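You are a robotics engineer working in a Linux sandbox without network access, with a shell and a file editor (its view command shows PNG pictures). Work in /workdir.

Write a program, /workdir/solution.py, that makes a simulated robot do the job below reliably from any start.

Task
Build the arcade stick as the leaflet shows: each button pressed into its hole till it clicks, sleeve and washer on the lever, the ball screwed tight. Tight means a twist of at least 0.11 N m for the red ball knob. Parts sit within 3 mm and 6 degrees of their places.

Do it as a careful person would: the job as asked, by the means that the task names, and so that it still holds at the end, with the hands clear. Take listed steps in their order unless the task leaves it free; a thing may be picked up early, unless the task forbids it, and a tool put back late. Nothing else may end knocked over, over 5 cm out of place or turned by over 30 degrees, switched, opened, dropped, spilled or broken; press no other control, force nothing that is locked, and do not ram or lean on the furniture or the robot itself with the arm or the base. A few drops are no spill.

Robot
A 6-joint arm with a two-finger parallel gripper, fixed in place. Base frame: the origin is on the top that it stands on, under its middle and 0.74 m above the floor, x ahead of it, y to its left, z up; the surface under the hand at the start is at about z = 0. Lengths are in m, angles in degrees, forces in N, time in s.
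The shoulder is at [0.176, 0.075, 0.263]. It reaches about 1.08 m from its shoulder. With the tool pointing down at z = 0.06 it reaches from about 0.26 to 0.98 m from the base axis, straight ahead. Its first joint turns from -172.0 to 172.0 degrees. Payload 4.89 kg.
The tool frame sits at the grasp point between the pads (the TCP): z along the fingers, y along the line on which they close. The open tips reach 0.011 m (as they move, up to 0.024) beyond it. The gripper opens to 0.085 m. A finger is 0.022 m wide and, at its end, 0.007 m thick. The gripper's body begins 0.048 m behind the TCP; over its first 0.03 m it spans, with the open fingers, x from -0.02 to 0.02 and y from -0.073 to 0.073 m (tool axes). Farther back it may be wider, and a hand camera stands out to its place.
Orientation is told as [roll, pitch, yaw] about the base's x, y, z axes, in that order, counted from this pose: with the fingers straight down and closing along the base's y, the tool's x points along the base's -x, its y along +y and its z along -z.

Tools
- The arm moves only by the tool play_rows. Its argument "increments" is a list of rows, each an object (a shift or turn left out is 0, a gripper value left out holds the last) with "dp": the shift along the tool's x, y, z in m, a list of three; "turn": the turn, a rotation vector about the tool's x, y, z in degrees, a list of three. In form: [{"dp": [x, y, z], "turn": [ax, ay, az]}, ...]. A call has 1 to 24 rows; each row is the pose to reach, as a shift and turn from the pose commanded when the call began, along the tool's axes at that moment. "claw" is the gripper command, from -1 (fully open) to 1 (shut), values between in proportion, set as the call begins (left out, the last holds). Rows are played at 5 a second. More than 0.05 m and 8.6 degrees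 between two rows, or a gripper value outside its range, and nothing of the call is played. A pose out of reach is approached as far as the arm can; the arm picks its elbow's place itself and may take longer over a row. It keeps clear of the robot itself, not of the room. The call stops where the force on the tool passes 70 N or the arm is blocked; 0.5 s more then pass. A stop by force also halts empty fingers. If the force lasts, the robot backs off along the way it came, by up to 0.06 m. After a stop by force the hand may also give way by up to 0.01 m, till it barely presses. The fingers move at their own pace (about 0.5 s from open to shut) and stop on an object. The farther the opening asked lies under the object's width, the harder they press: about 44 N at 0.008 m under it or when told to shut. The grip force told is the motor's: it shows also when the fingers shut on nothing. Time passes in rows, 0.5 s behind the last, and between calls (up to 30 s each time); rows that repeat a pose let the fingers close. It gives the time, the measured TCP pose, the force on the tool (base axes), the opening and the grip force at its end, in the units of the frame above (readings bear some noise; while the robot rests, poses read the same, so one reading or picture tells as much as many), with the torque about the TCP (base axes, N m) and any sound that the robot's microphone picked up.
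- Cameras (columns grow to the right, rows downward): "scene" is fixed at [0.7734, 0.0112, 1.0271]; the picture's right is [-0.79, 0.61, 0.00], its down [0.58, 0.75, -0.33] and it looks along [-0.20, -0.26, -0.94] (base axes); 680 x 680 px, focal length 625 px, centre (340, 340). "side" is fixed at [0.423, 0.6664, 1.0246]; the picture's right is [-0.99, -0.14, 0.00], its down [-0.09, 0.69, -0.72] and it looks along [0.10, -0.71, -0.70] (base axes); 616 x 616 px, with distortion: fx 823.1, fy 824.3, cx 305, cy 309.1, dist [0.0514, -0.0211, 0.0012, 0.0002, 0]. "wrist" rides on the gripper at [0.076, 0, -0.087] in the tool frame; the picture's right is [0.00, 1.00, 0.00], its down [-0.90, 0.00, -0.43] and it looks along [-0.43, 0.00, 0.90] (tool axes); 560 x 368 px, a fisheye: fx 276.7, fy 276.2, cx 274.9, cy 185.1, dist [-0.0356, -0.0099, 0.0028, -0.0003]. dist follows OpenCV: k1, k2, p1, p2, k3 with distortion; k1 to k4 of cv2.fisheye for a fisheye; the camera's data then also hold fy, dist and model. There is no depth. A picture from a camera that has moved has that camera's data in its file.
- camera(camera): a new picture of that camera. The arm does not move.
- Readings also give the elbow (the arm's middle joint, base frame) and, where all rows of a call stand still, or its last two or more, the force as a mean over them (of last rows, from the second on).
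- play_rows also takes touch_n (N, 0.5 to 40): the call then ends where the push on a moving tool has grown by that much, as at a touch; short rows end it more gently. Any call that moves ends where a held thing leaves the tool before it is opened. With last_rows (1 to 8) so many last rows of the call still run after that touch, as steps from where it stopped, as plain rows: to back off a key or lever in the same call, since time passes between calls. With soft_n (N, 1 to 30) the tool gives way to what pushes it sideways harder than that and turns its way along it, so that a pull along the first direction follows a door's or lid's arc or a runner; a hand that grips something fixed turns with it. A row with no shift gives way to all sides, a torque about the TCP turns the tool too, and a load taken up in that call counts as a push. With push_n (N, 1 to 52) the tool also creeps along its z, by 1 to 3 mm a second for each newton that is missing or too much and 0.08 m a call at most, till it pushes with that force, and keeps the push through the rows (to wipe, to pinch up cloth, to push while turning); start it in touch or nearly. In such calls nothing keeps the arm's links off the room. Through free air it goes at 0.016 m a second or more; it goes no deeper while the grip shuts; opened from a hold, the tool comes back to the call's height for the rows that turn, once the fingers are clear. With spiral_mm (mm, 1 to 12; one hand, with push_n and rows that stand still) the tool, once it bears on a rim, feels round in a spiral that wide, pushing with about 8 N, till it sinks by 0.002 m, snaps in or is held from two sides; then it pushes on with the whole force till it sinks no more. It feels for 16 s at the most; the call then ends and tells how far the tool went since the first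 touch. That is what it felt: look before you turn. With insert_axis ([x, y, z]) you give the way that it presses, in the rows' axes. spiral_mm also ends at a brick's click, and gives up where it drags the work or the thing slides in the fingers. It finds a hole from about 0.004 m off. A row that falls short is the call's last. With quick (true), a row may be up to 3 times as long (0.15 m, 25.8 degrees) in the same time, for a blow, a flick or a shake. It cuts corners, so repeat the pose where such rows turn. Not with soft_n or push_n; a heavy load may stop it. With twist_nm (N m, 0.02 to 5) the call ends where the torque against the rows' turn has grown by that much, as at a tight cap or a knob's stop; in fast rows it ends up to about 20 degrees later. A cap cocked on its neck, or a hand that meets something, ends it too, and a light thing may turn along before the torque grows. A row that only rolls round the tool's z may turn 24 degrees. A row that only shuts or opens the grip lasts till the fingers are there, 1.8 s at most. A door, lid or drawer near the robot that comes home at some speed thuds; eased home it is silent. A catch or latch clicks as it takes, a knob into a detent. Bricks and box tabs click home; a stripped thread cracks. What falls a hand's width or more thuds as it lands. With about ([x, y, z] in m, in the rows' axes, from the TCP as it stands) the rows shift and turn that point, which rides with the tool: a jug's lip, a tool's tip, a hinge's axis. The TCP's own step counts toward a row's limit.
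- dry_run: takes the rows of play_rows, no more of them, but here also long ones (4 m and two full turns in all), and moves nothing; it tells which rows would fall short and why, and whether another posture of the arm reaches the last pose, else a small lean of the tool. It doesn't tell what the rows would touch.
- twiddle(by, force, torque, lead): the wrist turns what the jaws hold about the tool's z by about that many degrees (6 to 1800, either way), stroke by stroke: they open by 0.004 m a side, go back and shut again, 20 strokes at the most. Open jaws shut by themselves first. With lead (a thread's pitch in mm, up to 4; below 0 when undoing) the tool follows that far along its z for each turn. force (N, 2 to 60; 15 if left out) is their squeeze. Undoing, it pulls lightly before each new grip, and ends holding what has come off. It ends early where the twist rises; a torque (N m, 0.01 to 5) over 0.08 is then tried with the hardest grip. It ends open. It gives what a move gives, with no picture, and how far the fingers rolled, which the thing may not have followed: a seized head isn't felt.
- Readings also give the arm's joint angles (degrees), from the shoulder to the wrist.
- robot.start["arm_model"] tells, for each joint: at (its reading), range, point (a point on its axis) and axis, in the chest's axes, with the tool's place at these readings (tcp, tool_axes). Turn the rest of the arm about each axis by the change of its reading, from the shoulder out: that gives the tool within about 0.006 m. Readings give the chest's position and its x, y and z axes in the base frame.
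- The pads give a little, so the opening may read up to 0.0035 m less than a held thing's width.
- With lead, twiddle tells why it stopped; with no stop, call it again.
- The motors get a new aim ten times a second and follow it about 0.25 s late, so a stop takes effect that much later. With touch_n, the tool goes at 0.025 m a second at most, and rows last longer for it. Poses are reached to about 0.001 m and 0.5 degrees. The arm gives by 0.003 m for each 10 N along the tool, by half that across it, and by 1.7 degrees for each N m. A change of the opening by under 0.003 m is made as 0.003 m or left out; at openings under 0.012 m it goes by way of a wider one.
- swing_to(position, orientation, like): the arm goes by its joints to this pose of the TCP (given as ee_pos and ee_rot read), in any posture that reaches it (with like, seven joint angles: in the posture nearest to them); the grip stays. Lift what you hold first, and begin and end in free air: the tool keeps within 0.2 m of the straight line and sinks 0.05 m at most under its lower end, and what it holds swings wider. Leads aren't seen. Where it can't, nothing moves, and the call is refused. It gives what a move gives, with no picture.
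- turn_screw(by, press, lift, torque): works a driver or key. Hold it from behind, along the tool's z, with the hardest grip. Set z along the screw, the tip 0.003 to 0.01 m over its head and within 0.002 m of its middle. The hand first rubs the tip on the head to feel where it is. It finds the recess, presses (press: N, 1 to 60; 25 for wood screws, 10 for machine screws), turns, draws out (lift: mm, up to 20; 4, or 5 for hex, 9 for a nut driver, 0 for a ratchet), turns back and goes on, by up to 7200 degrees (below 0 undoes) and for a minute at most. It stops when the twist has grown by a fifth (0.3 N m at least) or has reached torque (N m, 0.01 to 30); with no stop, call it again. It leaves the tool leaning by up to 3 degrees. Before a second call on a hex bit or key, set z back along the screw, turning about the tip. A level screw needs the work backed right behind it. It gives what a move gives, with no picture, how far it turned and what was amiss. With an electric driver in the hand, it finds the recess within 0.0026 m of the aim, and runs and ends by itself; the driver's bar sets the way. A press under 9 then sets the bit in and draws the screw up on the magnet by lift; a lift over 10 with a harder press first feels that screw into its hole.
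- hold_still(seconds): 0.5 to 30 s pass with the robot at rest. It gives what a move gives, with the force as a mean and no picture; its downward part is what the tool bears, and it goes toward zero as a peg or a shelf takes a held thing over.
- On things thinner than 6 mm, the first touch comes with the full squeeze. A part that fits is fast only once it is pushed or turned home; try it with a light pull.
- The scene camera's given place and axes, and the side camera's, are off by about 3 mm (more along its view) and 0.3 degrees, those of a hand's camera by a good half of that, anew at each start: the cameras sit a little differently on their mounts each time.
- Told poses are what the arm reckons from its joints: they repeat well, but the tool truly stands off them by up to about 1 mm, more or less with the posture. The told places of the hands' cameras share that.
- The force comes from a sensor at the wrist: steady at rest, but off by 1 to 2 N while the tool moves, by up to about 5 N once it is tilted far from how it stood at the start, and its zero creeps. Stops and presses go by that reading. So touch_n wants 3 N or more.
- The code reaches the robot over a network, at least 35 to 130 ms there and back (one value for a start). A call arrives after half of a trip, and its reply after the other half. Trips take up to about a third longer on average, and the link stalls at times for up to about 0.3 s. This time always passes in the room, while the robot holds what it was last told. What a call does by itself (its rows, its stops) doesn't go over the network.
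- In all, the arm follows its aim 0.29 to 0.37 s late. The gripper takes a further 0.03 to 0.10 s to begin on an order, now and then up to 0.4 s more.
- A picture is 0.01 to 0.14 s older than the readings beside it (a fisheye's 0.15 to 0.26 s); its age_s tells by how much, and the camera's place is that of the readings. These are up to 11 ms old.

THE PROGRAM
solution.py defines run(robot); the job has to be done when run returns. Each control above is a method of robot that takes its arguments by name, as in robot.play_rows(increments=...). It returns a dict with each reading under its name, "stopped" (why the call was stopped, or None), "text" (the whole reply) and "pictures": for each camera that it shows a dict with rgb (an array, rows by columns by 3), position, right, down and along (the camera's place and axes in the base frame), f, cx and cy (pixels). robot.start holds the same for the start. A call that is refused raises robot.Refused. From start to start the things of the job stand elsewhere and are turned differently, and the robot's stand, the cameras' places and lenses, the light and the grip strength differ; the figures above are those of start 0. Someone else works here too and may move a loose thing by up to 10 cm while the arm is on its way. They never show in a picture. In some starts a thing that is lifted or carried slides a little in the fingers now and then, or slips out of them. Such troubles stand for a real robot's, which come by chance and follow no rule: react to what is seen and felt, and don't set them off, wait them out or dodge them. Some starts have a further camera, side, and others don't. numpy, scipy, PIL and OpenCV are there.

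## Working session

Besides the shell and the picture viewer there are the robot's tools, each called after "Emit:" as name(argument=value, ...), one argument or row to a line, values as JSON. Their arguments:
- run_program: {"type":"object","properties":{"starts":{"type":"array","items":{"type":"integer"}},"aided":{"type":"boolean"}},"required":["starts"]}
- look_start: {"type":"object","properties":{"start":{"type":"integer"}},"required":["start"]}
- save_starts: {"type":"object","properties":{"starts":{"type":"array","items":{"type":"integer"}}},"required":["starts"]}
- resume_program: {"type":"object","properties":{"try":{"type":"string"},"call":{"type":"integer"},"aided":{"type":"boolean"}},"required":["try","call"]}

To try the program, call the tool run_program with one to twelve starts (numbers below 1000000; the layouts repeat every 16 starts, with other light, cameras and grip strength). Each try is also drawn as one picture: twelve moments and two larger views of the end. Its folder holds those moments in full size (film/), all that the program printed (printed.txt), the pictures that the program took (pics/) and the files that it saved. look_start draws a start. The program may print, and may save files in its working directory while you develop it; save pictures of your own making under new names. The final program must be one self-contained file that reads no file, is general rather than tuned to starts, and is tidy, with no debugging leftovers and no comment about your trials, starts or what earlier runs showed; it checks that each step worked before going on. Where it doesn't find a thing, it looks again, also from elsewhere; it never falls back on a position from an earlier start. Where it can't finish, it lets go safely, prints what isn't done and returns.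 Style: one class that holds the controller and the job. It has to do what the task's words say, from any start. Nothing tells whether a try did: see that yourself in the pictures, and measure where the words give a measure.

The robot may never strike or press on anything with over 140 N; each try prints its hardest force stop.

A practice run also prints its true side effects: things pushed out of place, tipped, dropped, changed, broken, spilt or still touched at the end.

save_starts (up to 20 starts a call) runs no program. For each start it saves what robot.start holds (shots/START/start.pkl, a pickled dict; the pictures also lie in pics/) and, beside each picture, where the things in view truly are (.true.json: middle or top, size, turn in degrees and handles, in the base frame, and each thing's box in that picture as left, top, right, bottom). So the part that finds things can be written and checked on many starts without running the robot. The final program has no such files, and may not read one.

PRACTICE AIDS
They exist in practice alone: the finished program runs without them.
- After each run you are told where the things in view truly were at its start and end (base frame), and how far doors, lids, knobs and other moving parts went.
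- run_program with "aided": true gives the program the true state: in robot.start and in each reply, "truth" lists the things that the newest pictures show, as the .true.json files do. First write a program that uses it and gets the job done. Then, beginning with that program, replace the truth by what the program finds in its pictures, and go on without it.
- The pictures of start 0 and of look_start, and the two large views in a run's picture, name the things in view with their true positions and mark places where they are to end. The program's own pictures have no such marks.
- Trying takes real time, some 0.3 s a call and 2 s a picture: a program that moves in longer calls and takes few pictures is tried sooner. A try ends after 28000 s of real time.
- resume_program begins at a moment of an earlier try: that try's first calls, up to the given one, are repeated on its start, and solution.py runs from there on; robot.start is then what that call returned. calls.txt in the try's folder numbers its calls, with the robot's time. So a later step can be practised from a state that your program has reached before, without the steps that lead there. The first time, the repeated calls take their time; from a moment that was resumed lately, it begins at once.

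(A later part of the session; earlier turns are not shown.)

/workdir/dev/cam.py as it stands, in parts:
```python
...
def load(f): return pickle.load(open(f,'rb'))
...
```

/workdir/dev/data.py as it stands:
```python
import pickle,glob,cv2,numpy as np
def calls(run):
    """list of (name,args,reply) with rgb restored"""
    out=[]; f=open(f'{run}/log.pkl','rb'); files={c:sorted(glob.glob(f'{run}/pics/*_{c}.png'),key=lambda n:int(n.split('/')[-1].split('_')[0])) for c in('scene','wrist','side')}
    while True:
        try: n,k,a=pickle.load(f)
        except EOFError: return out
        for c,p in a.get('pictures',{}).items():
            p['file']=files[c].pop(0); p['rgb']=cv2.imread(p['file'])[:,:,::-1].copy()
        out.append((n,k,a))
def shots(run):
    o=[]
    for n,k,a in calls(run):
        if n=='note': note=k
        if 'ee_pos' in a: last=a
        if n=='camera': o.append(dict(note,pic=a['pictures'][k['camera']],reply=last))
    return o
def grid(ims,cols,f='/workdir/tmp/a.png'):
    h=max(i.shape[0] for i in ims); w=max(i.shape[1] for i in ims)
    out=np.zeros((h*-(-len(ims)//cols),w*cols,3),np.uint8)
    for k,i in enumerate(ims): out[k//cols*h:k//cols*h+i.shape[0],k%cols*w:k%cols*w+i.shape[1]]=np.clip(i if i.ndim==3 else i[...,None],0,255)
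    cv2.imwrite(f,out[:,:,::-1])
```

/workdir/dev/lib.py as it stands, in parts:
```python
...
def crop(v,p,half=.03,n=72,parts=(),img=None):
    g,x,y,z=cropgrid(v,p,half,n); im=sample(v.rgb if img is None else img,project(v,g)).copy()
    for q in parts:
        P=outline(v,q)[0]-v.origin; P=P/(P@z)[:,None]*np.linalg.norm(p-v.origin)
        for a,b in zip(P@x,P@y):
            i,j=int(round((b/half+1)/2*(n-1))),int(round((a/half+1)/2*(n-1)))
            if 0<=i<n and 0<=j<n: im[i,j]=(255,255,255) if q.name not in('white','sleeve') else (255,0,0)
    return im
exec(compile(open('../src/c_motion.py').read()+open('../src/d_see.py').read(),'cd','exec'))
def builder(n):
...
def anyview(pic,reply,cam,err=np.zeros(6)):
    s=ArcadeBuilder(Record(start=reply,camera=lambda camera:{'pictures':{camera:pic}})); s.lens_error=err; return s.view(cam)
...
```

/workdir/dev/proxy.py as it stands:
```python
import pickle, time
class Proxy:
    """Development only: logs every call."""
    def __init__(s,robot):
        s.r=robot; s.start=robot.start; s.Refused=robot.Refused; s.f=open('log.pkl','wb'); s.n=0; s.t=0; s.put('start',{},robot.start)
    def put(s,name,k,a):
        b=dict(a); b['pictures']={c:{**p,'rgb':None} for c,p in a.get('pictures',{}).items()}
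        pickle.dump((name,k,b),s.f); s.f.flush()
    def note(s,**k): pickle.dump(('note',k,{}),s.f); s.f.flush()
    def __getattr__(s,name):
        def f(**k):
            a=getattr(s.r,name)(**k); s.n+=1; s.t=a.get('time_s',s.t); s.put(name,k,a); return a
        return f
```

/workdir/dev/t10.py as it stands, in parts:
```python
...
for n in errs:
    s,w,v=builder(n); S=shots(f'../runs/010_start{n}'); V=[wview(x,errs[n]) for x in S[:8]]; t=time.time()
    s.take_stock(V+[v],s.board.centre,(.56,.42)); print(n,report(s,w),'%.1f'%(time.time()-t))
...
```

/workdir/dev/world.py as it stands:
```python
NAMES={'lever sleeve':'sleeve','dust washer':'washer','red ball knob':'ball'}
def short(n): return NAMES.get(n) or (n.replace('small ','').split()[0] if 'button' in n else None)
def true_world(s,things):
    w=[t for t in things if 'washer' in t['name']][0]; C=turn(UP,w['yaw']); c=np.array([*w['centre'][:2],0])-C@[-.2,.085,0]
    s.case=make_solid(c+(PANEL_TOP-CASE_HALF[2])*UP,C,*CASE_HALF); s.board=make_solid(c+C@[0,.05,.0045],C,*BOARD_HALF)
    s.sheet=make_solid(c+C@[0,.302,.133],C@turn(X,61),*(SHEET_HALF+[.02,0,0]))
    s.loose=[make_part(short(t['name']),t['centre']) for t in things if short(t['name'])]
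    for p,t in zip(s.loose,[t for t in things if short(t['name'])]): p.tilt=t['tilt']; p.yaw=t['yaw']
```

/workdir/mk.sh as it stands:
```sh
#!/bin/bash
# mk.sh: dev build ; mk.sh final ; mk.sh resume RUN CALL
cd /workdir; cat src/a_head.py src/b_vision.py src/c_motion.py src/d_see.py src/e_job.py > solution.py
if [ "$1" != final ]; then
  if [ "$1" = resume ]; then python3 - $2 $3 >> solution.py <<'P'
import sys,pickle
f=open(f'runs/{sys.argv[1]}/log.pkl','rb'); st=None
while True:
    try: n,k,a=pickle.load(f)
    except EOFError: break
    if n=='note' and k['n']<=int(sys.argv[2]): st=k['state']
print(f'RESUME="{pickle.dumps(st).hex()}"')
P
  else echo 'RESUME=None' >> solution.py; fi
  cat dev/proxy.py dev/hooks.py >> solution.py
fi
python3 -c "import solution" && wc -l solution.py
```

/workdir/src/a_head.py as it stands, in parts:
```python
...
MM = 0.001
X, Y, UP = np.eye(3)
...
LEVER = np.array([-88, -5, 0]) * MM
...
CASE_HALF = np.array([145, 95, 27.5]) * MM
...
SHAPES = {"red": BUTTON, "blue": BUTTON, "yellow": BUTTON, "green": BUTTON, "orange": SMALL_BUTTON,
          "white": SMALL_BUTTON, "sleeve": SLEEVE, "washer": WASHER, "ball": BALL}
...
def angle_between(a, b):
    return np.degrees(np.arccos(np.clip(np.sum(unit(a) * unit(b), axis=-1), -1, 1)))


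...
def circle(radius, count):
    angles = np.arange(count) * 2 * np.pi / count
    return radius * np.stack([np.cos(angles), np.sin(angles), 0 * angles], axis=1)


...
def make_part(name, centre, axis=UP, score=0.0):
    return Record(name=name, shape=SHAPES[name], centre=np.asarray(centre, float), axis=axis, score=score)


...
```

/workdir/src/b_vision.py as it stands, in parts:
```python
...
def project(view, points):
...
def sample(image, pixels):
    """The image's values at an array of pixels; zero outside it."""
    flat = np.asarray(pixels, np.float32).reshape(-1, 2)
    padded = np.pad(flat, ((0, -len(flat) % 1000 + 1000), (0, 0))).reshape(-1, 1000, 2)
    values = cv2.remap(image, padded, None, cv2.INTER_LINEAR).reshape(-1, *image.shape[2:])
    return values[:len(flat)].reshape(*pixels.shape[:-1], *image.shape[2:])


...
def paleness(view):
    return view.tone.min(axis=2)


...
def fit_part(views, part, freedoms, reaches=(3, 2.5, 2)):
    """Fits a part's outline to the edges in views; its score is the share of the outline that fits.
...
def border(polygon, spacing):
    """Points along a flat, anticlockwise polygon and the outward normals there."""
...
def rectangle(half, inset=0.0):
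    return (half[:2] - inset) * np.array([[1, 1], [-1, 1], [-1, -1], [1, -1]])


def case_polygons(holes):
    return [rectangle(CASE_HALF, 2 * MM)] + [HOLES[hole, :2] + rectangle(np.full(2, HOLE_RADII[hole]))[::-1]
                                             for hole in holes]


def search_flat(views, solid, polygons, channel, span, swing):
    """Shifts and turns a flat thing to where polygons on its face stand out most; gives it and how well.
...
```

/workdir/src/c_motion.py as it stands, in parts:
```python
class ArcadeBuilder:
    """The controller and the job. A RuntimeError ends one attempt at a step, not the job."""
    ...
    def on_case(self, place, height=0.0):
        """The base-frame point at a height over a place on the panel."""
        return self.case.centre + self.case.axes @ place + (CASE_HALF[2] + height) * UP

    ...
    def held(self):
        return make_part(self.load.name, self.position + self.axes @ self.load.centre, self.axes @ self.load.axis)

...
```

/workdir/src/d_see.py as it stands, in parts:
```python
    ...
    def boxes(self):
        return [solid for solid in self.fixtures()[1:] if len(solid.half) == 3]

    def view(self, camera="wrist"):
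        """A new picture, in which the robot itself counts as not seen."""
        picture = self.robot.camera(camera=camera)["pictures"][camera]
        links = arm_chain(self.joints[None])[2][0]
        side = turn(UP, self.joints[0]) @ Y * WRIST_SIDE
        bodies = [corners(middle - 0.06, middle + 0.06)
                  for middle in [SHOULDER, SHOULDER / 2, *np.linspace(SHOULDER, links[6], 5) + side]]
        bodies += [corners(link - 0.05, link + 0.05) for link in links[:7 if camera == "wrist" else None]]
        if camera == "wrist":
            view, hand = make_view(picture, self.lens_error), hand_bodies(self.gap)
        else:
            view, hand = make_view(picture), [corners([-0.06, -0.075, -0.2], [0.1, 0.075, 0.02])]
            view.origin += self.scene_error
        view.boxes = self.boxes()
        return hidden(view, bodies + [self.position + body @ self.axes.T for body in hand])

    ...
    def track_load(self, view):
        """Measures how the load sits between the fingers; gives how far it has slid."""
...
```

Emit:
run_program(
  starts=[0,1,5],
  aided=true,
)

```text
start 0: the program ran to its end; ended at 762 s after 504 calls; force stops 0; side effects: none; picture: runs/011_start0/film.png
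truly, at the start (base frame, m): lever sleeve middle [0.596, -0.5, 0.021], turned 177.0 degrees; dust washer middle [0.644, -0.488, 0.018], turned 135.0 degrees; red arcade button middle [0.598, 0.048, 0.016], turned 161.0 degrees; blue arcade button middle [0.733, -0.56, 0.025], turned 149.0 degrees; yellow arcade button middle [0.706, -0.423, 0.025], turned -86.0 degrees; green arcade button middle [0.364, -0.102, 0.025], turned -45.0 degrees; yellow arcade button middle [0.405, -0.317, 0.025], turned 125.0 degrees; green arcade button middle [0.795, -0.403, 0.025], turned 23.0 degrees; red arcade button middle [0.499, -0.429, 0.025], turned -12.0 degrees; blue arcade button middle [0.349, 0.009, 0.016], turned -133.0 degrees; small white arcade button middle [0.315, -0.326, 0.025], turned -142.0 degrees; small orange arcade button middle [0.632, -0.626, 0.025], turned -110.0 degrees; red ball knob middle [0.244, -0.218, 0.025], turned 24.0 degrees; arcade stick case middle [0.562, -0.286, 0.053], turned 135.0 degrees; arcade work board middle [0.527, -0.322, 0.011], turned 135.0 degrees; arcade stick leaflet middle [0.329, -0.519, 0.133], turned 135.0 degrees
truly, at the end (base frame, m): lever sleeve middle [0.629, -0.345, 0.076], turned -168.0 degrees; dust washer middle [0.629, -0.345, 0.065], turned 135.0 degrees; red arcade button middle [0.527, -0.227, 0.058], turned 122.0 degrees; blue arcade button middle [0.503, -0.195, 0.058], turned -170.0 degrees; yellow arcade button middle [0.594, -0.274, 0.058], turned -145.0 degrees; green arcade button middle [0.556, -0.255, 0.058], turned -107.0 degrees; yellow arcade button middle [0.495, -0.253, 0.058], turned -159.0 degrees; green arcade button middle [0.471, -0.22, 0.058], turned 41.0 degrees; red arcade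 button middle [0.561, -0.299, 0.058], turned 1.0 degrees; blue arcade button middle [0.523, -0.281, 0.058], turned 91.0 degrees; small white arcade button middle [0.478, -0.301, 0.058], turned -125.0 degrees; small orange arcade button middle [0.45, -0.272, 0.058], turned -122.0 degrees; red ball knob middle [0.244, -0.219, 0.025], turned 24.0 degrees; arcade stick case middle [0.563, -0.287, 0.053], turned 135.0 degrees; arcade work board middle [0.527, -0.322, 0.011], turned 135.0 degrees; arcade stick leaflet middle [0.329, -0.519, 0.133], turned 135.0 degrees
447 sight_in_place(washer) -> 0.0002 
  #451-451 track_case(.) -> 0.0126 
  #447-451 sight_in_place(washer) -> None 
  #443-451 mount(washer,[-0.088 -0.005  0.   ],True) !! it is not home
Step 12 (washer): it is not home.
  #451-453 recover() -> None 
  #457-457 track_case(.) -> 0.0127 
  #453-457 sight_in_place(washer) -> 0.0000 
  #461-461 track_case(.) -> 0.0125 
  #457-461 sight_in_place(washer) -> None 
  #453-461 mount(washer,[-0.088 -0.005  0.   ],True) !! it is not home
Step 12 (washer): it is not home.
  #461-463 recover() -> None 
  #467-467 track_case(.) -> 0.0124 
  #463-467 sight_in_place(washer) -> 0.0003 
  #471-471 track_case(.) -> 0.0131 
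  #467-471 sight_in_place(washer) -> None 
  #463-471 mount(washer,[-0.088 -0.005  0.   ],True) !! it is not home
Step 12 (washer): it is not home.
  #471-473 recover() -> None 
  #477-477 track_case(.) -> 0.0130 
  #473-477 sight_in_place(washer) -> 0.0004 
  #481-481 track_case(.) -> 0.0122 
  #477-481 sight_in_place(washer) -> None 
  #473-481 mount(washer,[-0.088 -0.005  0.   ],True) !! it is not home
Step 12 (washer): it is not home.
  #481-483 recover() -> None 
  #487-487 track_case(.) -> 0.0124 
  #483-487 sight_in_place(washer) -> 0.0001 
  #491-491 track_case(.) -> 0.0132 
  #487-491 sight_in_place(washer) -> None 
  #483-491 mount(washer,[-0.088 -0.005  0.   ],True) !! it is not home
Step 12 (washer): it is not home.
  #491-493 recover() -> None 
  #497-497 track_case(.) -> 0.0132 
  #493-497 sight_in_place(washer) -> -0.0003 
  #501-501 track_case(.) -> 0.0132 
  #497-501 sight_in_place(washer) -> None 
  #493-501 mount(washer,[-0.088 -0.005  0.   ],True) !! it is not home
Step 12 (washer): it is not home.
  #501-503 recover() -> None 
Not done: washer, ball.
............................................................................................................................................................................................................................................................................................................................................................................................................................................................................................................................................................................................................................................................................................................................
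done 11 calls 504 robot 762s real 612s cpu 76s

start 1: the program ran to its end; ended at 774 s after 488 calls; force stops 0; side effects: none; picture: runs/011_start1/film.png
truly, at the start (base frame, m): lever sleeve middle [0.746, -0.276, 0.021], turned 5.0 degrees; dust washer middle [0.8, -0.24, 0.018], turned -180.0 degrees; red arcade button middle [0.399, 0.006, 0.016], turned 158.0 degrees; blue arcade button middle [0.858, -0.216, 0.025], turned -25.0 degrees; yellow arcade button middle [0.711, 0.094, 0.016], turned -25.0 degrees; green arcade button middle [0.336, -0.317, 0.025], turned 174.0 degrees; yellow arcade button middle [0.492, -0.296, 0.025], turned -177.0 degrees; green arcade button middle [0.861, -0.152, 0.025], turned -177.0 degrees; red arcade button middle [0.8, -0.165, 0.025], turned 0.0 degrees; blue arcade button middle [0.406, 0.083, 0.016], turned -116.0 degrees; small white arcade button middle [0.443, -0.323, 0.025], turned -83.0 degrees; small orange arcade button middle [0.915, -0.294, 0.025], turned 154.0 degrees; red ball knob middle [0.322, -0.194, 0.025], turned -134.0 degrees; arcade stick leaflet middle [0.61, -0.484, 0.133], turned -180.0 degrees
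truly, at the end (base frame, m): lever sleeve middle [0.689, -0.15, 0.076], turned 3.0 degrees; dust washer middle [0.689, -0.151, 0.065], turned 180.0 degrees; red arcade button middle [0.534, -0.139, 0.058], turned 34.0 degrees; blue arcade button middle [0.569, -0.18, 0.058], turned -101.0 degrees; yellow arcade button middle [0.614, -0.125, 0.058], turned -118.0 degrees; green arcade button middle [0.574, -0.139, 0.058], turned -108.0 degrees; yellow arcade button middle [0.529, -0.18, 0.058], turned -86.0 degrees; green arcade button middle [0.489, -0.174, 0.058], turned 155.0 degrees; red arcade button middle [0.609, -0.166, 0.058], turned -13.0 degrees; blue arcade button middle [0.494, -0.133, 0.058], turned -161.0 degrees; small white arcade button middle [0.551, -0.226, 0.058], turned -76.0 degrees; small orange arcade button middle [0.511, -0.226, 0.058], turned 65.0 degrees; red ball knob middle [0.689, -0.151, 0.104], turned -104.0 degrees; arcade stick case middle [0.601, -0.156, 0.053], turned -180.0 degrees; arcade work board middle [0.601, -0.205, 0.011], turned 180.0 degrees; arcade stick leaflet middle [0.61, -0.484, 0.133], turned -180.0 degrees
t(sleeve) -> None ==== t=568
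  #369-374 inspect(<washer [ 797.7 -239.7   10.2] t0 s0.53>) -> <washer [ 800.5 -240.9   18.2] t0 s0.64> 
  #382-382 track_load(.) -> 0.0001 load [-0.8  0.1 17.2] -0 gap 0.0363
  #374-382 pick(<washer [ 800.5 -240.9   18.2] t0 s0.64>) -> None load [-0.8  0.1 17.2] -0 gap 0.0363
  #384-384 track_load(.) -> 0.0004 load [-0.6 -0.2 17.2] -0 gap 0.0363
  #384-384 track_case(.) -> 0.0006 
  #382-387 insert([-0.088 -0.005  0.   ]) -> None ('<washer [ 689.1 -150.6   73.4] t0 s0.00>', array([0.2, 0.5, 0.5]))
  #394-394 track_case(.) -> 0.0005 
  #389-394 sight_in_place(washer) -> -0.0004 
  #369-394 mount(washer) -> None ==== t=608
  #394-399 inspect(<ball [ 322.9 -194.8   25. ] t0 s0.89>) -> <ball [ 322.3 -194.7   24. ] t0 s0.81> 
  #399-404 find_flat(<ball [ 322.7 -194.8   24.6] t0 s0.81>) -> True 
  #411-411 track_load(.) -> 0.0001 load [-0.   0.2 12.2] -0 gap 0.0337
  #404-411 pick(<ball [ 322.7 -194.8   24.6] t0 s0.81>) -> None load [-0.   0.2 12.2] -0 gap 0.0337
  #413-413 track_load(.) -> 0.0004 load [-0.3  0.4 12.2] -0 gap 0.0337
  #413-413 track_case(.) -> 0.0003 
  #411-419 insert([-0.088 -0.005  0.   ]) -> None ('<ball [ 688.9 -151.1  109.8] t0 s0.00>', array([ 1.4, -0.1,  0.7]))
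  #426-427 twist() -> 0.0000 
  #431-432 twist() -> -0.0100 
  #440-441 twist() -> -0.0100 
  #449-450 twist() -> -0.0100 
  #455-456 twist() -> 0.0000 
  #462-463 twist() -> 0.0000 
  #470-471 twist() -> 0.0000 
  #475-476 twist() -> -0.2000 
  #477-478 twist() -> 0.1900 
  #479-480 twist() -> 0.4100 
  #419-482 screw_ball(0.0060) -> None 
  #486-486 track_case(.) -> 0.0004 
  #482-486 sight_in_place(ball) -> -0.0006 
  #394-486 mount(ball) -> None ==== t=771
  #486-487 recover() -> None 
The arcade stick is built.
............................................................................................................................................................................................................................................................................................................................................................................................................................................................................................................................................................................................................................................................................................................................
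done 13 calls 488 robot 774s real 646s cpu 55s

start 5: the program ran to its end; ended at 865 s after 562 calls; force stops 0; side effects: none; picture: runs/011_start5/film.png
truly, at the start (base frame, m): lever sleeve middle [0.59, -0.367, 0.021], turned -95.0 degrees; dust washer middle [0.8, -0.29, 0.018], turned -180.0 degrees; red arcade button middle [0.318, -0.185, 0.025], turned 172.0 degrees; blue arcade button middle [0.849, -0.227, 0.025], turned 172.0 degrees; yellow arcade button middle [0.728, -0.013, 0.016], turned -62.0 degrees; green arcade button middle [0.374, -0.392, 0.025], turned -50.0 degrees; yellow arcade button middle [0.523, -0.34, 0.025], turned 79.0 degrees; green arcade button middle [0.901, -0.153, 0.025], turned -135.0 degrees; red arcade button middle [0.714, -0.404, 0.025], turned 158.0 degrees; blue arcade button middle [0.344, -0.035, 0.016], turned -62.0 degrees; small white arcade button middle [0.449, -0.353, 0.025], turned 130.0 degrees; small orange arcade button middle [0.89, -0.327, 0.025], turned 160.0 degrees; red ball knob middle [0.284, -0.255, 0.025], turned 133.0 degrees; arcade stick case middle [0.6, -0.205, 0.053], turned 180.0 degrees
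truly, at the end (base frame, m): lever sleeve middle [0.65, -0.211, 0.071], turned -75.0 degrees; dust washer middle [0.8, -0.29, 0.018], turned -180.0 degrees; red arcade button middle [0.534, -0.189, 0.058], turned 116.0 degrees; blue arcade button middle [0.569, -0.229, 0.058], turned -158.0 degrees; yellow arcade button middle [0.614, -0.174, 0.058], turned -34.0 degrees; green arcade button middle [0.574, -0.188, 0.058], turned -14.0 degrees; yellow arcade button middle [0.529, -0.23, 0.058], turned 13.0 degrees; green arcade button middle [0.489, -0.224, 0.058], turned -152.0 degrees; red arcade button middle [0.609, -0.215, 0.058], turned 158.0 degrees; blue arcade button middle [0.494, -0.183, 0.058], turned -49.0 degrees; small white arcade button middle [0.551, -0.276, 0.058], turned 146.0 degrees; small orange arcade button middle [0.511, -0.276, 0.058], turned 54.0 degrees; red ball knob middle [0.284, -0.255, 0.025], turned 133.0 degrees; arcade stick leaflet middle [0.59, -0.538, 0.133], turned 180.0 degrees; arcade work board middle [0.6, -0.255, 0.011], turned -180.0 degrees; arcade stick case middle [0.601, -0.205, 0.053], turned -180.0 degrees
inspect(<white [ 798.5 -492.5   16. ] t0 s0.38>) -> <sleeve [ 795.7 -458.     7. ] t90 s0.63> 
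  #527-527 pick(<sleeve [ 795.7 -458.     7. ] t90 s0.63>) !! it cannot be grasped where it is
  #485-527 mount(sleeve,[-0.088 -0.005  0.   ],True) !! it cannot be grasped where it is
Step 11 (sleeve): it cannot be grasped where it is.
  #527-529 recover() -> None 
  #533-533 track_case(.) -> 0.0005 
  #529-533 sight_in_place(sleeve) -> None 
  #533-537 inspect(<sleeve [ 795.7 -458.     7. ] t90 s0.63>) -> <sleeve [ 789.1 -451.3    7. ] t90 s0.74> 
  #537-537 pick(<sleeve [ 789.1 -451.3    7. ] t90 s0.74>) !! it cannot be grasped where it is
  #529-537 mount(sleeve,[-0.088 -0.005  0.   ],True) !! it cannot be grasped where it is
Step 11 (sleeve): it cannot be grasped where it is.
  #537-539 recover() -> None 
  #543-543 track_case(.) -> 0.0003 
  #539-543 sight_in_place(sleeve) -> None 
  #543-548 inspect(<sleeve [ 789.1 -451.3    7. ] t90 s0.74>) -> <sleeve [ 789.8 -450.5    7. ] t90 s0.62> 
  #548-548 pick(<sleeve [ 789.8 -450.5    7. ] t90 s0.62>) !! it cannot be grasped where it is
  #539-548 mount(sleeve,[-0.088 -0.005  0.   ],True) !! it cannot be grasped where it is
Step 11 (sleeve): it cannot be grasped where it is.
  #548-550 recover() -> None 
  #554-554 track_case(.) -> 0.0002 
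  #550-554 sight_in_place(sleeve) -> None 
  #554-559 inspect(<sleeve [ 789.8 -450.5    7. ] t90 s0.62>) -> <sleeve [ 795.9 -456.3   12.2] t56 s0.75> 
  #559-559 pick(<sleeve [ 795.9 -456.3   12.2] t56 s0.75>) !! it cannot be grasped where it is
  #550-559 mount(sleeve,[-0.088 -0.005  0.   ],True) !! it cannot be grasped where it is
Step 11 (sleeve): it cannot be grasped where it is.
  #559-561 recover() -> None 
Not done: sleeve, washer, ball.
............................................................................................................................................................................................................................................................................................................................................................................................................................................................................................................................................................................................................................................................................................................................
done 10 calls 562 robot 866s real 702s cpu 94s
```

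```bash
cd /workdir
grep -n "mount(blue" runs/011_start5/printed.txt | tail -1; awk '/mount\(blue/{n++} n>=2' runs/011_start5/printed.txt | head -32 | cut -c1-220; echo; head -40 runs/011_start1/printed.txt | cut -c1-200; grep -h "^Step\|^One" runs/011_start[01]/printed.txt | sort | uniq -c
```

```text
93:  #329-362 mount(blue) -> None ==== t=538
  #329-362 mount(blue) -> None ==== t=538
  #362-367 inspect(<white [ 588.4 -367.6   25. ] t0 s0.50>) -> <sleeve [ 591.1 -367.4   20.5] t0 s0.87> 
  #374-374 track_load(.) -> 0.0116 load [-5.5 -0.4 33.1] -6 gap 0.0141
  #367-374 pick(<sleeve [ 591.1 -367.4   20.5] t0 s0.87>) -> None load [-5.5 -0.4 33.1] -6 gap 0.0141
  #376-376 track_load(.) -> 0.0048 load [-9.8 -0.6 35.2] 4 gap 0.0141
  #376-376 track_case(.) -> 0.0001 
  #374-383 insert([-0.088 -0.005  0.   ]) -> None ('<sleeve [ 689.1 -201.7   89.2] t0 s0.00>', array([-0.4,  0.7, -0.3]))
  #389-389 track_case(.) -> 0.0001 
  #385-389 sight_in_place(sleeve) -> None 
  #362-389 mount(sleeve,[-0.088 -0.005  0.   ],False) !! it is not home
Step 11 (sleeve): it is not home.
  #389-390 recover() -> None 
  #394-394 track_case(.) -> 0.0002 
  #390-394 sight_in_place(sleeve) -> None 
  #394-395 survey([]) -> None [<red [ 281.  -260.3   25. ] t0 s0.93>,<washer [ 798.6 -288.6   10.2] t0 s0.77>,<washer [ 693.  -116.5   65.2] t0 s0.34>,<washer [ 738.  -118.8   65.2] t0 s0.31>]
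  #395-407 survey([[-0.2500,0.0700],[-0.2500,-0.2000],[0.2500,-0.2000],[0.2500,0.0700],[0,0.1000]]) -> None [<red [ 280.5 -257.    25. ] t0 s0.92>,<washer [ 800.5 -290.2   10.2] t0 s0.78>]
  #407-427 survey([[-0.3300,0.2200],[-0.4600,-0.0500],[-0.3000,-0.3400],[0,-0.2800],[0.3000,-0.3400],[0.4600,-0.0500],[0.3300,0.2200],[0.1200,0.0600],[-0.1200,0.0600]]) -> None [<red [ 281.2 -252.    25. ] t0 s0.80>,<whi
  #427-427 inspect(<white [1063.3 -548.    16. ] t0 s0.38>) !! there is no place to look from
One look is left out: there is no place to look from.
  #427-432 inspect(<white [ 795.8 -497.7   16. ] t0 s0.26>) -> None 
  #432-432 inspect(<white [ 678.3 -567.5   16. ] t0 s0.32>) !! there is no clear way
One look is left out: there is no clear way.
  #390-432 mount(sleeve,[-0.088 -0.005  0.   ],True) !! it is nowhere in sight
Step 11 (sleeve): it is nowhere in sight.
  #432-434 recover() -> None 
  #438-438 track_case(.) -> 0.0005 
  #434-438 sight_in_place(sleeve) -> None 
  #438-438 inspect(<white [ 678.3 -567.5   16. ] t0 s0.32>) !! there is no clear way
One look is left out: there is no clear way.
  #438-438 inspect(<white [1063.3 -548.    16. ] t0 s0.38>) !! there is no place to look from
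One look is left out: there is no place to look from.
  #438-439 survey([]) -> None [<red [ 281.2 -252.    25. ] t0 s0.80>,<white [1063.3 -548.    16. ] t0 s0.38>,<washer [ 801.1 -290.2   10.2] t0 s0.69>,<white [ 678.3 -567.5   16. ] t0 s0.32>,<washer [ 671.3 -115.    65.2]

  #9-20 survey([[-0.2500,0.0700],[-0.2500,-0.2000],[0.2500,-0.2000],[0.2500,0.0700],[0,0.1000]]) -> None [<red [ 322.7 -192.7   25. ] t0 s0.92>,<red [ 805.2 -164.7   25. ] t0 s0.90>,<red [395.    7.3 
  #0-20 find_work() -> None [-1.1  1.1  0.2  0.3  2.5  0. ]
  #20-25 inspect(<white [ 442.8 -330.1   25. ] t0 s0.75>) -> <white [ 442.7 -323.3   25. ] t0 s0.78> 
  #32-32 track_load(.) -> 0.0004 load [-0.4  0.3 24.6] -0 gap 0.0271
  #25-32 pick(<white [ 442.7 -323.3   25. ] t0 s0.78>) -> None load [-0.4  0.3 24.6] -0 gap 0.0271
  #34-34 track_load(.) -> 0.0002 load [-0.6  0.4 24.6] -0 gap 0.0271
  #34-34 track_case(.) -> 0.0001 
  #32-40 insert([0.05 0.07 0.  ]) -> None ('<white [ 550.6 -226.3   76.2] t0 s0.00>', array([0.2, 0.3, 0.5]))
  #42-51 press_button(white) -> None 
  #20-51 mount(white) -> None ==== t=80
  #51-56 inspect(<orange [ 917.8 -294.6   25. ] t0 s0.78>) -> <orange [ 916.  -295.1   25. ] t0 s0.67> 
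  #63-63 track_load(.) -> 0.0004 load [-0.  -0.3 25.6] -0 gap 0.0271
  #56-63 pick(<orange [ 916.  -295.1   25. ] t0 s0.67>) -> None load [-0.  -0.3 25.6] -0 gap 0.0271
  #65-65 track_load(.) -> 0.0011 load [-0.6 -0.6 26.5] 1 gap 0.0271
  #65-65 track_case(.) -> 0.0006 
  #63-72 insert([0.09 0.07 0.  ]) -> None ('<orange [ 510.4 -225.2   66.7] t0 s0.00>', array([ 0.8, -0.8,  0.2]))
  #74-82 press_button(orange) -> None 
  #51-82 mount(orange) -> None ==== t=130
  #82-87 inspect(<red [ 805.2 -164.7   25. ] t0 s0.90>) -> <red [ 799.8 -165.9   25. ] t0 s0.85> 
  #95-95 track_load(.) -> 0.0005 load [-0.4 -0.4 24.6] 0 gap 0.0333
  #87-95 pick(<red [ 799.8 -165.9   25. ] t0 s0.85>) -> None load [-0.4 -0.4 24.6] 0 gap 0.0333
  #97-97 track_load(.) -> 0.0006 load [ 0.3 -0.3 24.6] 0 gap 0.0333
  #97-97 track_case(.) -> 0.0004 
  #95-104 insert([-0.008  0.01   0.   ]) -> None ('<red [ 607.7 -165.5   68.4] t0 s0.00>', array([ 0.1, -0.5,  0.5]))
  #106-115 press_button(red) -> None 
  #82-115 mount(red) -> None ==== t=179
  #115-120 inspect(<blue [ 862.7 -217.2   25. ] t0 s0.94>) -> <blue [ 858.2 -216.2   25. ] t0 s0.83> 
  #127-127 track_load(.) -> 0.0003 load [ 0.1  0.  24.5] 0 gap 0.0333
  #120-127 pick(<blue [ 858.2 -216.2   25. ] t0 s0.83>) -> None load [ 0.1  0.  24.5] 0 gap 0.0333
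  #129-129 track_load(.) -> 0.0007 load [-0.4 -0.5 24.5] 0 gap 0.0333
  #129-129 track_case(.) -> 0.0006 
  #127-136 insert([0.032 0.024 0.   ]) -> None ('<blue [ 568.  -179.5   68.6] t0 s0.00>', array([ 0.8, -0.6,  1.1]))
  #138-146 press_button(blue) -> None 
  #115-146 mount(blue) -> None ==== t=225
  #146-151 inspect(<yellow [ 495.3 -295.1   25. ] t0 s0.95>) -> <yellow [ 491.5 -296.7   25. ] t0 s0.81> 
  #158-158 track_load(.) -> 0.0003 load [ 0.1  0.1 24.7] -0 gap 0.0337
  #151-158 pick(<yellow [ 491.5 -296.7   25. ] t0 s0.81>) -> None load [ 0.1  0.1 24.7] -0 gap 0.0337
  #160-160 track_load(.) -> 0.0006 load [ 0.6 -0.3 24.7] -0 gap 0.0337
  #160-160 track_case(.) -> 0.0005 
  #158-167 insert([0.072 0.024 0.   ]) -> None ('<yellow [ 527.7 -179.4   68.8] t0 s0.00>', array([1. , 0.4, 0.2]))
      1 One look is left out: the arm fell short.
      5 One look is left out: there is no clear way.
      1 Step 11 (sleeve): it is not home.
      1 Step 11 (sleeve): it is nowhere in sight.
      7 Step 12 (washer): it is not home.
```

View /workdir/runs/011_start1/film.png

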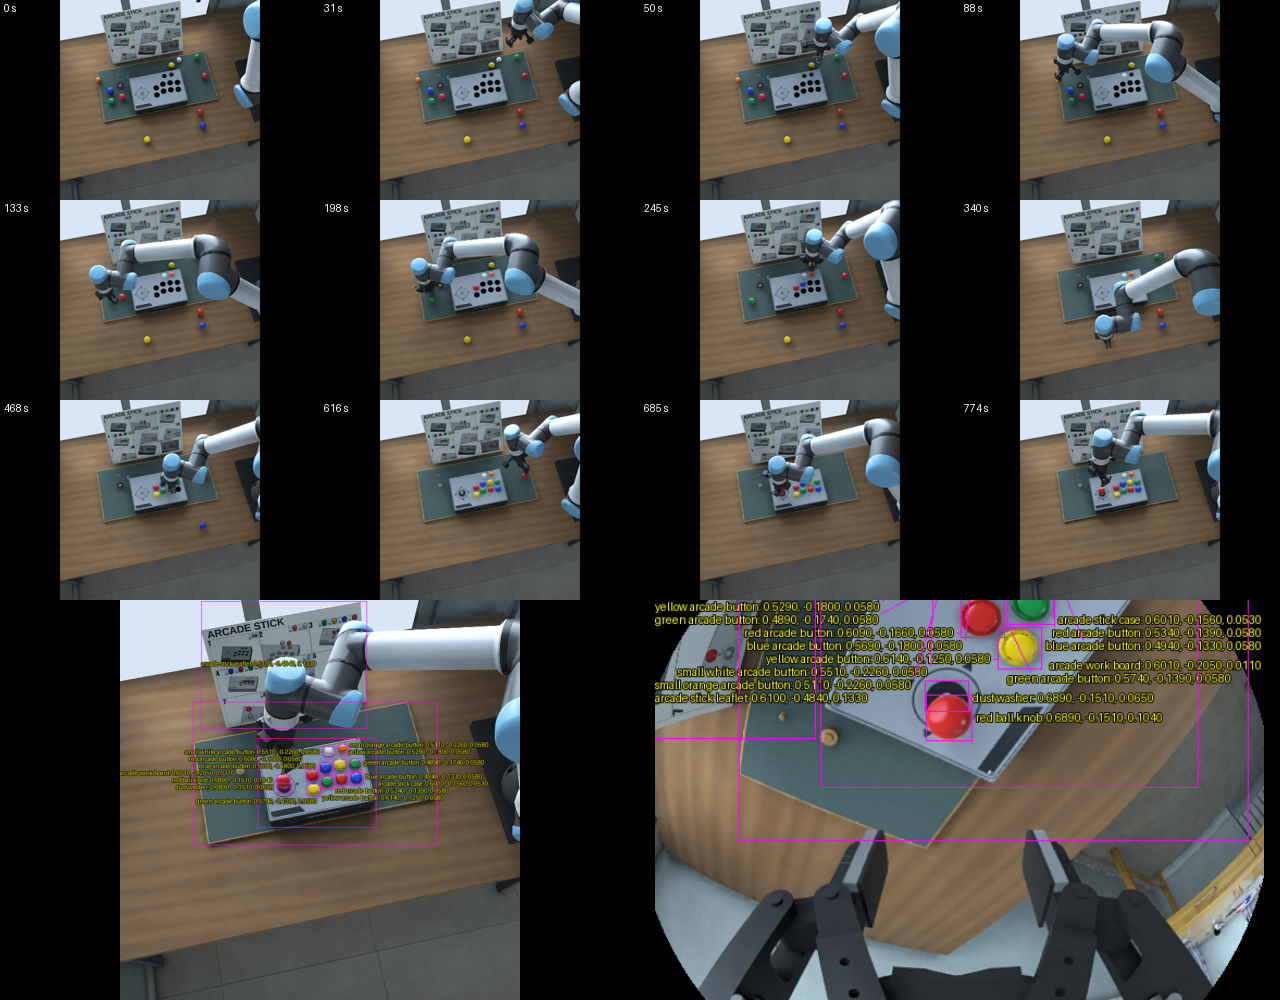

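```bash
cd /workdir/dev && sed -i "s#open('../src/d_see.py').read(),'cd'#open('../src/d_see.py').read()+open('../src/e_job.py').read(),'cd'#" lib.py && cat >> lib.py <<'E'
def heavy(x):
    if isinstance(x,list): return [heavy(y) for y in x]
    if isinstance(x,Record) and hasattr(x,'name'): x.shape=SHAPES[x.name]
    return x
def events(run,*names):
    """yields (builder with logged state, args, call no, pictures before, pictures after); a picture is (reply_pose, reply_cam, camera)"""
    C=calls('../runs/'+run); P=[]; E=[]
    for n,k,a in C:
        if 'ee_pos' in a: last=a
        if n=='camera': P.append((last,a,k['camera']))
        if n=='note' and k['enter'] in names: E.append((k,len(P)))
    for k,i in E:
        s=ArcadeBuilder(Record(start=C[0][2]))
        for key,v in k['state'].items(): setattr(s,key,heavy(v))
        s.event=k['enter']
        yield s,heavy(k['args']),k['n'],P[:i],P[i:]
def pview(s,p):
    v=anyview(p[1]['pictures'][p[2]],p[0],p[2],s.lens_error); v.boxes=s.boxes()
    if p[2]=='scene': v.origin+=s.scene_error
    return v
def tpart(p,name,near):
    T=[t for t in p[1].get('truth',[]) if short(t['name'])==name]
    return min(T,key=lambda t:np.linalg.norm(t['centre']-near)) if T else None
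def label(im,t): im=np.ascontiguousarray(im); cv2.putText(im,t,(2,11),0,.4,(255,255,0),1); return im
E
cat > t13.py <<'E'
from lib import *
ims=[]
for run in sys.argv[2:]:
    for s,a,n,B,A in events(run,'track_load'):
        name=s.load.name
        if sys.argv[1]!='all' and name not in sys.argv[1].split(','): continue
        v=pview(s,B[-1]); p0=s.held(); t=tpart(B[-1],name,p0.centre); f0=fit_part([v],p0,np.c_[s.axes.T[:2],np.zeros((2,3))]*MM)
        try: s.track_load(v)
        except RuntimeError as e: print(e)
        p=s.held()
        print(run,n,name,'%.2f'%f0.score,*(( ((p0.centre-t['centre'])@s.axes*1e3).round(1),((p.centre-t['centre'])@s.axes*1e3).round(1),t['tilt']) if t else [((p.centre-p0.centre)@s.axes*1e3).round(1)]),angle_between(p.axis,UP).round())
        ims.append(label(crop(v,p0.centre,.03,220,[p]),f'{run[4:]} {n}'))
grid(ims[:36],6)
E
python3 t13.py sleeve,white,washer 011_start0 011_start1 011_start5
```

```text
011_start0 31 white 0.83 [-0.7  0.1  0.2] [-0.5 -0.2  0.2] 0 0.0
011_start0 33 white 0.61 [-0.3 -0.2 -0.4] [-0.2 -0.1 -0.4] 0 0.0
011_start0 342 sleeve 0.55 [-0.2 -0.9  0.4] [-0.5 -0.5  0.4] 0 0.0
011_start0 344 sleeve 0.58 [-0.4  0.8  0.5] [-0.3  0.3  0.5] 0 0.0
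011_start0 426 washer 0.87 [0.6 0.1 0.4] [0.3 0.4 0.4] 0 0.0
011_start0 428 washer 0.82 [ 0.2 -0.3 -0.1] [ 0.2 -0.4 -0.1] 0 0.0
011_start1 32 white 0.68 [0.  0.  0.2] [-0.2  0.4  0.2] 0 0.0
011_start1 34 white 0.58 [ 0.1  0.3 -0.2] [-0.1  0.4 -0.2] 0 0.0
011_start1 357 sleeve 0.77 [-0.2 -0.2  0.1] [-0.2 -0.6  0.1] 0 0.0
011_start1 359 sleeve 0.56 [-0.6 -0.7  0.7] [-0.9 -0.2  0.7] 0 0.0
011_start1 382 washer 0.78 [0.6 0.6 0.4] [0.5 0.6 0.4] 0 0.0
011_start1 384 washer 0.69 [ 0.7  0.3 -0.5] [ 0.9 -0.  -0.5] 0 0.0
011_start5 31 white 0.87 [-0.3 -0.1  0.5] [-0.4 -0.4  0.5] 0 0.0
011_start5 33 white 0.75 [-0.6  0.  -0.4] [-0.4 -0.3 -0.4] 0 0.0
011_start5 374 sleeve 0.38 [0.  0.2 0.9] [-5.6 -0.3 11. ] 0 6.0
011_start5 376 sleeve 0.28 [-6.1 -0.  10.4] [-10.4  -0.2  12.4] 6 9.0
```

View /workdir/tmp/a.png

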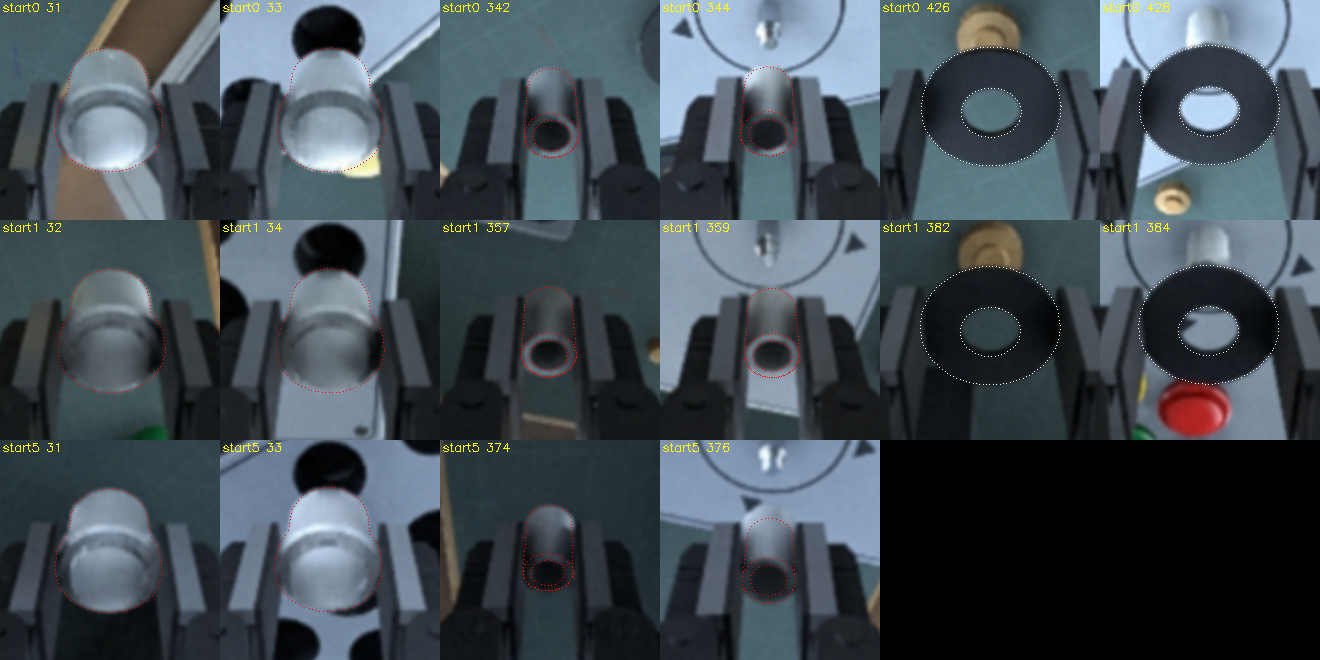

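```bash
cd /workdir/dev && awk '/mount\(blue/{n++} n>=2' ../runs/011_start0/printed.txt | head -36 | cut -c1-160; cat > t14.py <<'E'
from lib import *
ims=[]
for run,ns in (('011_start0',(0,1,2,3)),('011_start5',(0,1,2)),('011_start1',(1,))):
    E=[e for e in events(run,'track_case') if e[0].done>=10]
    for i in ns:
        s,a,n,B,A=E[i]; v=pview(s,B[-1]); im=v.rgb*(.6+.4*v.clear[...,None])
        q=search_flat([v],s.case,case_polygons([]),paleness,0,0)
        for c,col in ((s.case,(255,0,0)),(q[0],(0,255,0))):
            for x,y in project(v,c.centre+(np.vstack([LEVER+circle(.03,40),border(rectangle(CASE_HALF),.005)[0]])+[0,0,.0275])@c.axes.T): cv2.circle(im,(int(x),int(y)),1,col,-1)
        ims.append(label(im,f'{run} {n} {q[1]:.2f}'))
grid(ims,3)
E
python3 t14.py
```

```text
  #298-330 mount(blue) -> None ==== t=487
  #330-335 inspect(<white [ 597.  -502.9   25. ] t0 s0.67>) -> <sleeve [ 595.4 -500.7   20.5] t0 s0.80> 
  #342-342 track_load(.) -> 0.0006 load [-0.3  0.5 22.5] 0 gap 0.0136
  #335-342 pick(<sleeve [ 595.4 -500.7   20.5] t0 s0.80>) -> None load [-0.3  0.5 22.5] 0 gap 0.0136
  #344-344 track_load(.) -> 0.0006 load [-0.1 -0.  22.5] 0 gap 0.0136
  #344-344 track_case(.) -> 0.0004 
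  #342-351 insert([-0.088 -0.005  0.   ]) -> None ('<sleeve [ 628.7 -345.2   77.8] t0 s0.00>', array([-0.1, -0.8,  0.2]))
  #357-357 track_case(.) -> 0.0001 
  #353-357 sight_in_place(sleeve) -> None 
  #330-357 mount(sleeve,[-0.088 -0.005  0.   ],False) !! it is not home
Step 11 (sleeve): it is not home.
  #357-358 recover() -> None 
  #362-362 track_case(.) -> 0.0002 
  #358-362 sight_in_place(sleeve) -> None 
  #362-367 inspect(<white [ 221.9 -334.    16. ] t0 s0.51>) -> None 
  #367-367 inspect(<white [ 183.2 -394.2   16. ] t0 s0.22>) !! there is no clear way
One look is left out: there is no clear way.
  #367-368 survey([]) -> None [<red [ 250.  -217.3   25. ] t0 s0.86>,<white [ 183.2 -394.2   16. ] t0 s0.22>,<washer [ 643.  -485.2   10.2] t0 s0.79>,<washer [ 
  #368-368 inspect(<white [ 183.2 -394.2   16. ] t0 s0.22>) !! there is no clear way
One look is left out: there is no clear way.
  #368-380 survey([[-0.2500,0.0700],[-0.2500,-0.2000],[0.2500,-0.2000],[0.2500,0.0700],[0,0.1000]]) -> None [<white [ 183.2 -394.2   16. ] t0 s0.22>,<washer [ 6
  #380-384 inspect(<white [ 226.9 -317.6   16. ] t0 s0.27>) -> None 
  #384-386 inspect(<white [ 483.2 -655.3   16. ] t0 s0.25>) !! there is no clear way
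One look is left out: there is no clear way.
  #386-386 inspect(<white [ 515. -627.   16.] t0 s0.53>) !! there is no clear way
One look is left out: there is no clear way.
One look is left out: the arm fell short.
  #386-405 survey([[-0.3300,0.2200],[-0.4600,-0.0500],[-0.3000,-0.3400],[0,-0.2800],[0.3000,-0.3400],[0.4600,-0.0500],[0.3300,0.2200],[0.1200,0.0600],[-0.1200,0
  #405-405 inspect(<white [ 241.6 -458.4   16. ] t0 s0.20>) !! there is no clear way
One look is left out: there is no clear way.
  #358-405 mount(sleeve,[-0.088 -0.005  0.   ],True) !! it is nowhere in sight
Step 11 (sleeve): it is nowhere in sight.
  #405-406 recover() -> None 
  #410-410 track_case(.) -> 0.0004 
  #406-410 sight_in_place(sleeve) -> 0.0006 
  #414-414 track_case(.) -> 0.0002 
```

View /workdir/tmp/a.png

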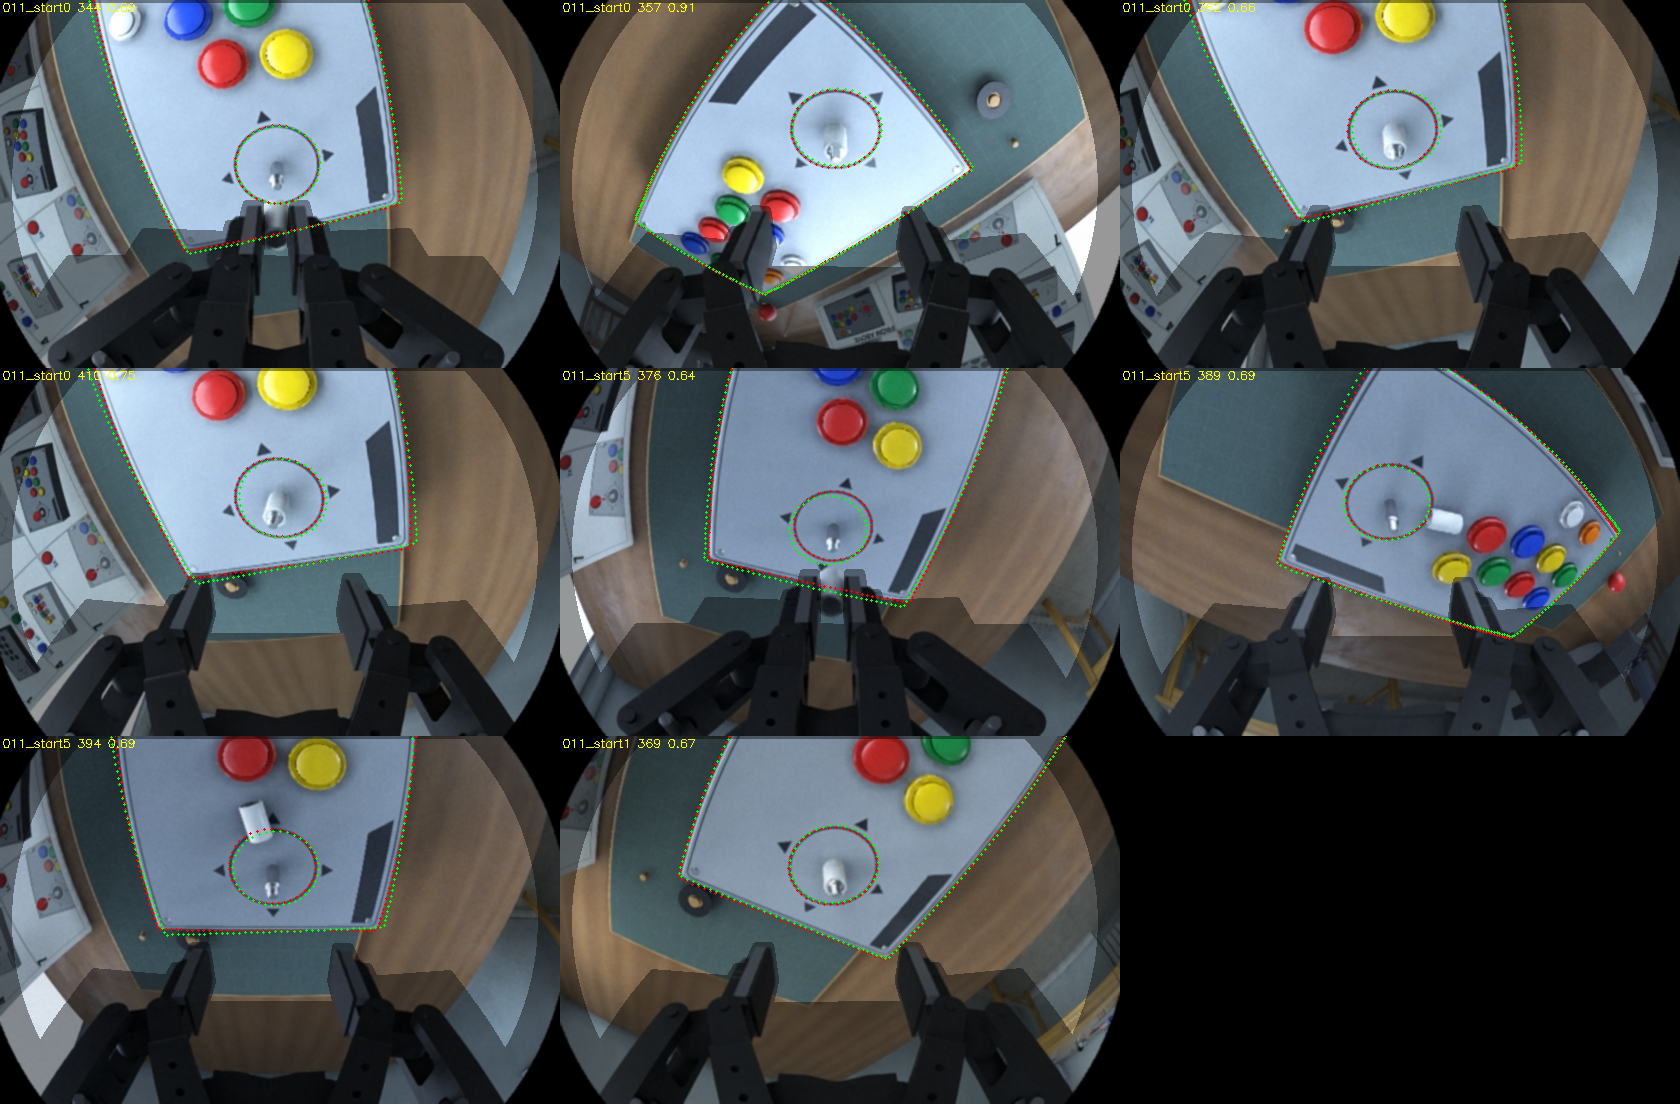

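```bash
cd /workdir/dev && cat > t15.py <<'E'
from lib import *
ims=[]
def pm(v):
    blue=cv2.GaussianBlur(v.tone[...,2]-v.tone[...,0],(0,0),1.0); pale=paleness(v)
    return blue,pale
for run in ('011_start0','011_start5','011_start1'):
    E=[e for e in events(run,'track_case') if e[0].done==10 and not e[0].load][:3]
    for s,a,n,B,A in E:
        V=[pview(s,b) for b in B[-2:]]; p=make_part('sleeve',s.on_case(LEVER,.0115)); f=fit_part(V,p,np.eye(6)[:3]*.001); o=[]
        for v in V:
            blue,pale=pm(v); ref=project(v,s.on_case(LEVER)+np.vstack([circle(.02,30),circle(.047,30)]))
            b0,p0=np.median(sample(blue,ref)),np.median(sample(pale,ref)); o.append(round(b0,2))
            ims+=[crop(v,p.centre,.055,160),crop(v,p.centre,.055,160,img=(b0-blue)*1500+60)]
        print(run,n,'%.2f'%f.score,((f.centre-p.centre)*1e3).round(1),o)
grid(ims,8)
E
python3 t15.py
```

```text
011_start0 357 0.35 [ 0.4 -0.2 -0.3] [np.float32(0.26), np.float32(0.25)]
011_start0 362 0.36 [ 0.1  0.  -0. ] [np.float32(0.25), np.float32(0.26)]
011_start0 410 0.48 [-0.2 -0.1  0.6] [np.float32(0.26), np.float32(0.26)]
011_start5 389 0.12 [ 0.2  0.2 -1. ] [np.float32(0.3), np.float32(0.29)]
011_start5 394 0.11 [ 0.   0.1 -0.8] [np.float32(0.29), np.float32(0.29)]
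011_start5 438 0.12 [-0.2 -0.2  0.1] [np.float32(0.3), np.float32(0.28)]
011_start1 369 0.49 [-0.1 -0.4  0.1] [np.float32(0.21), np.float32(0.21)]
```

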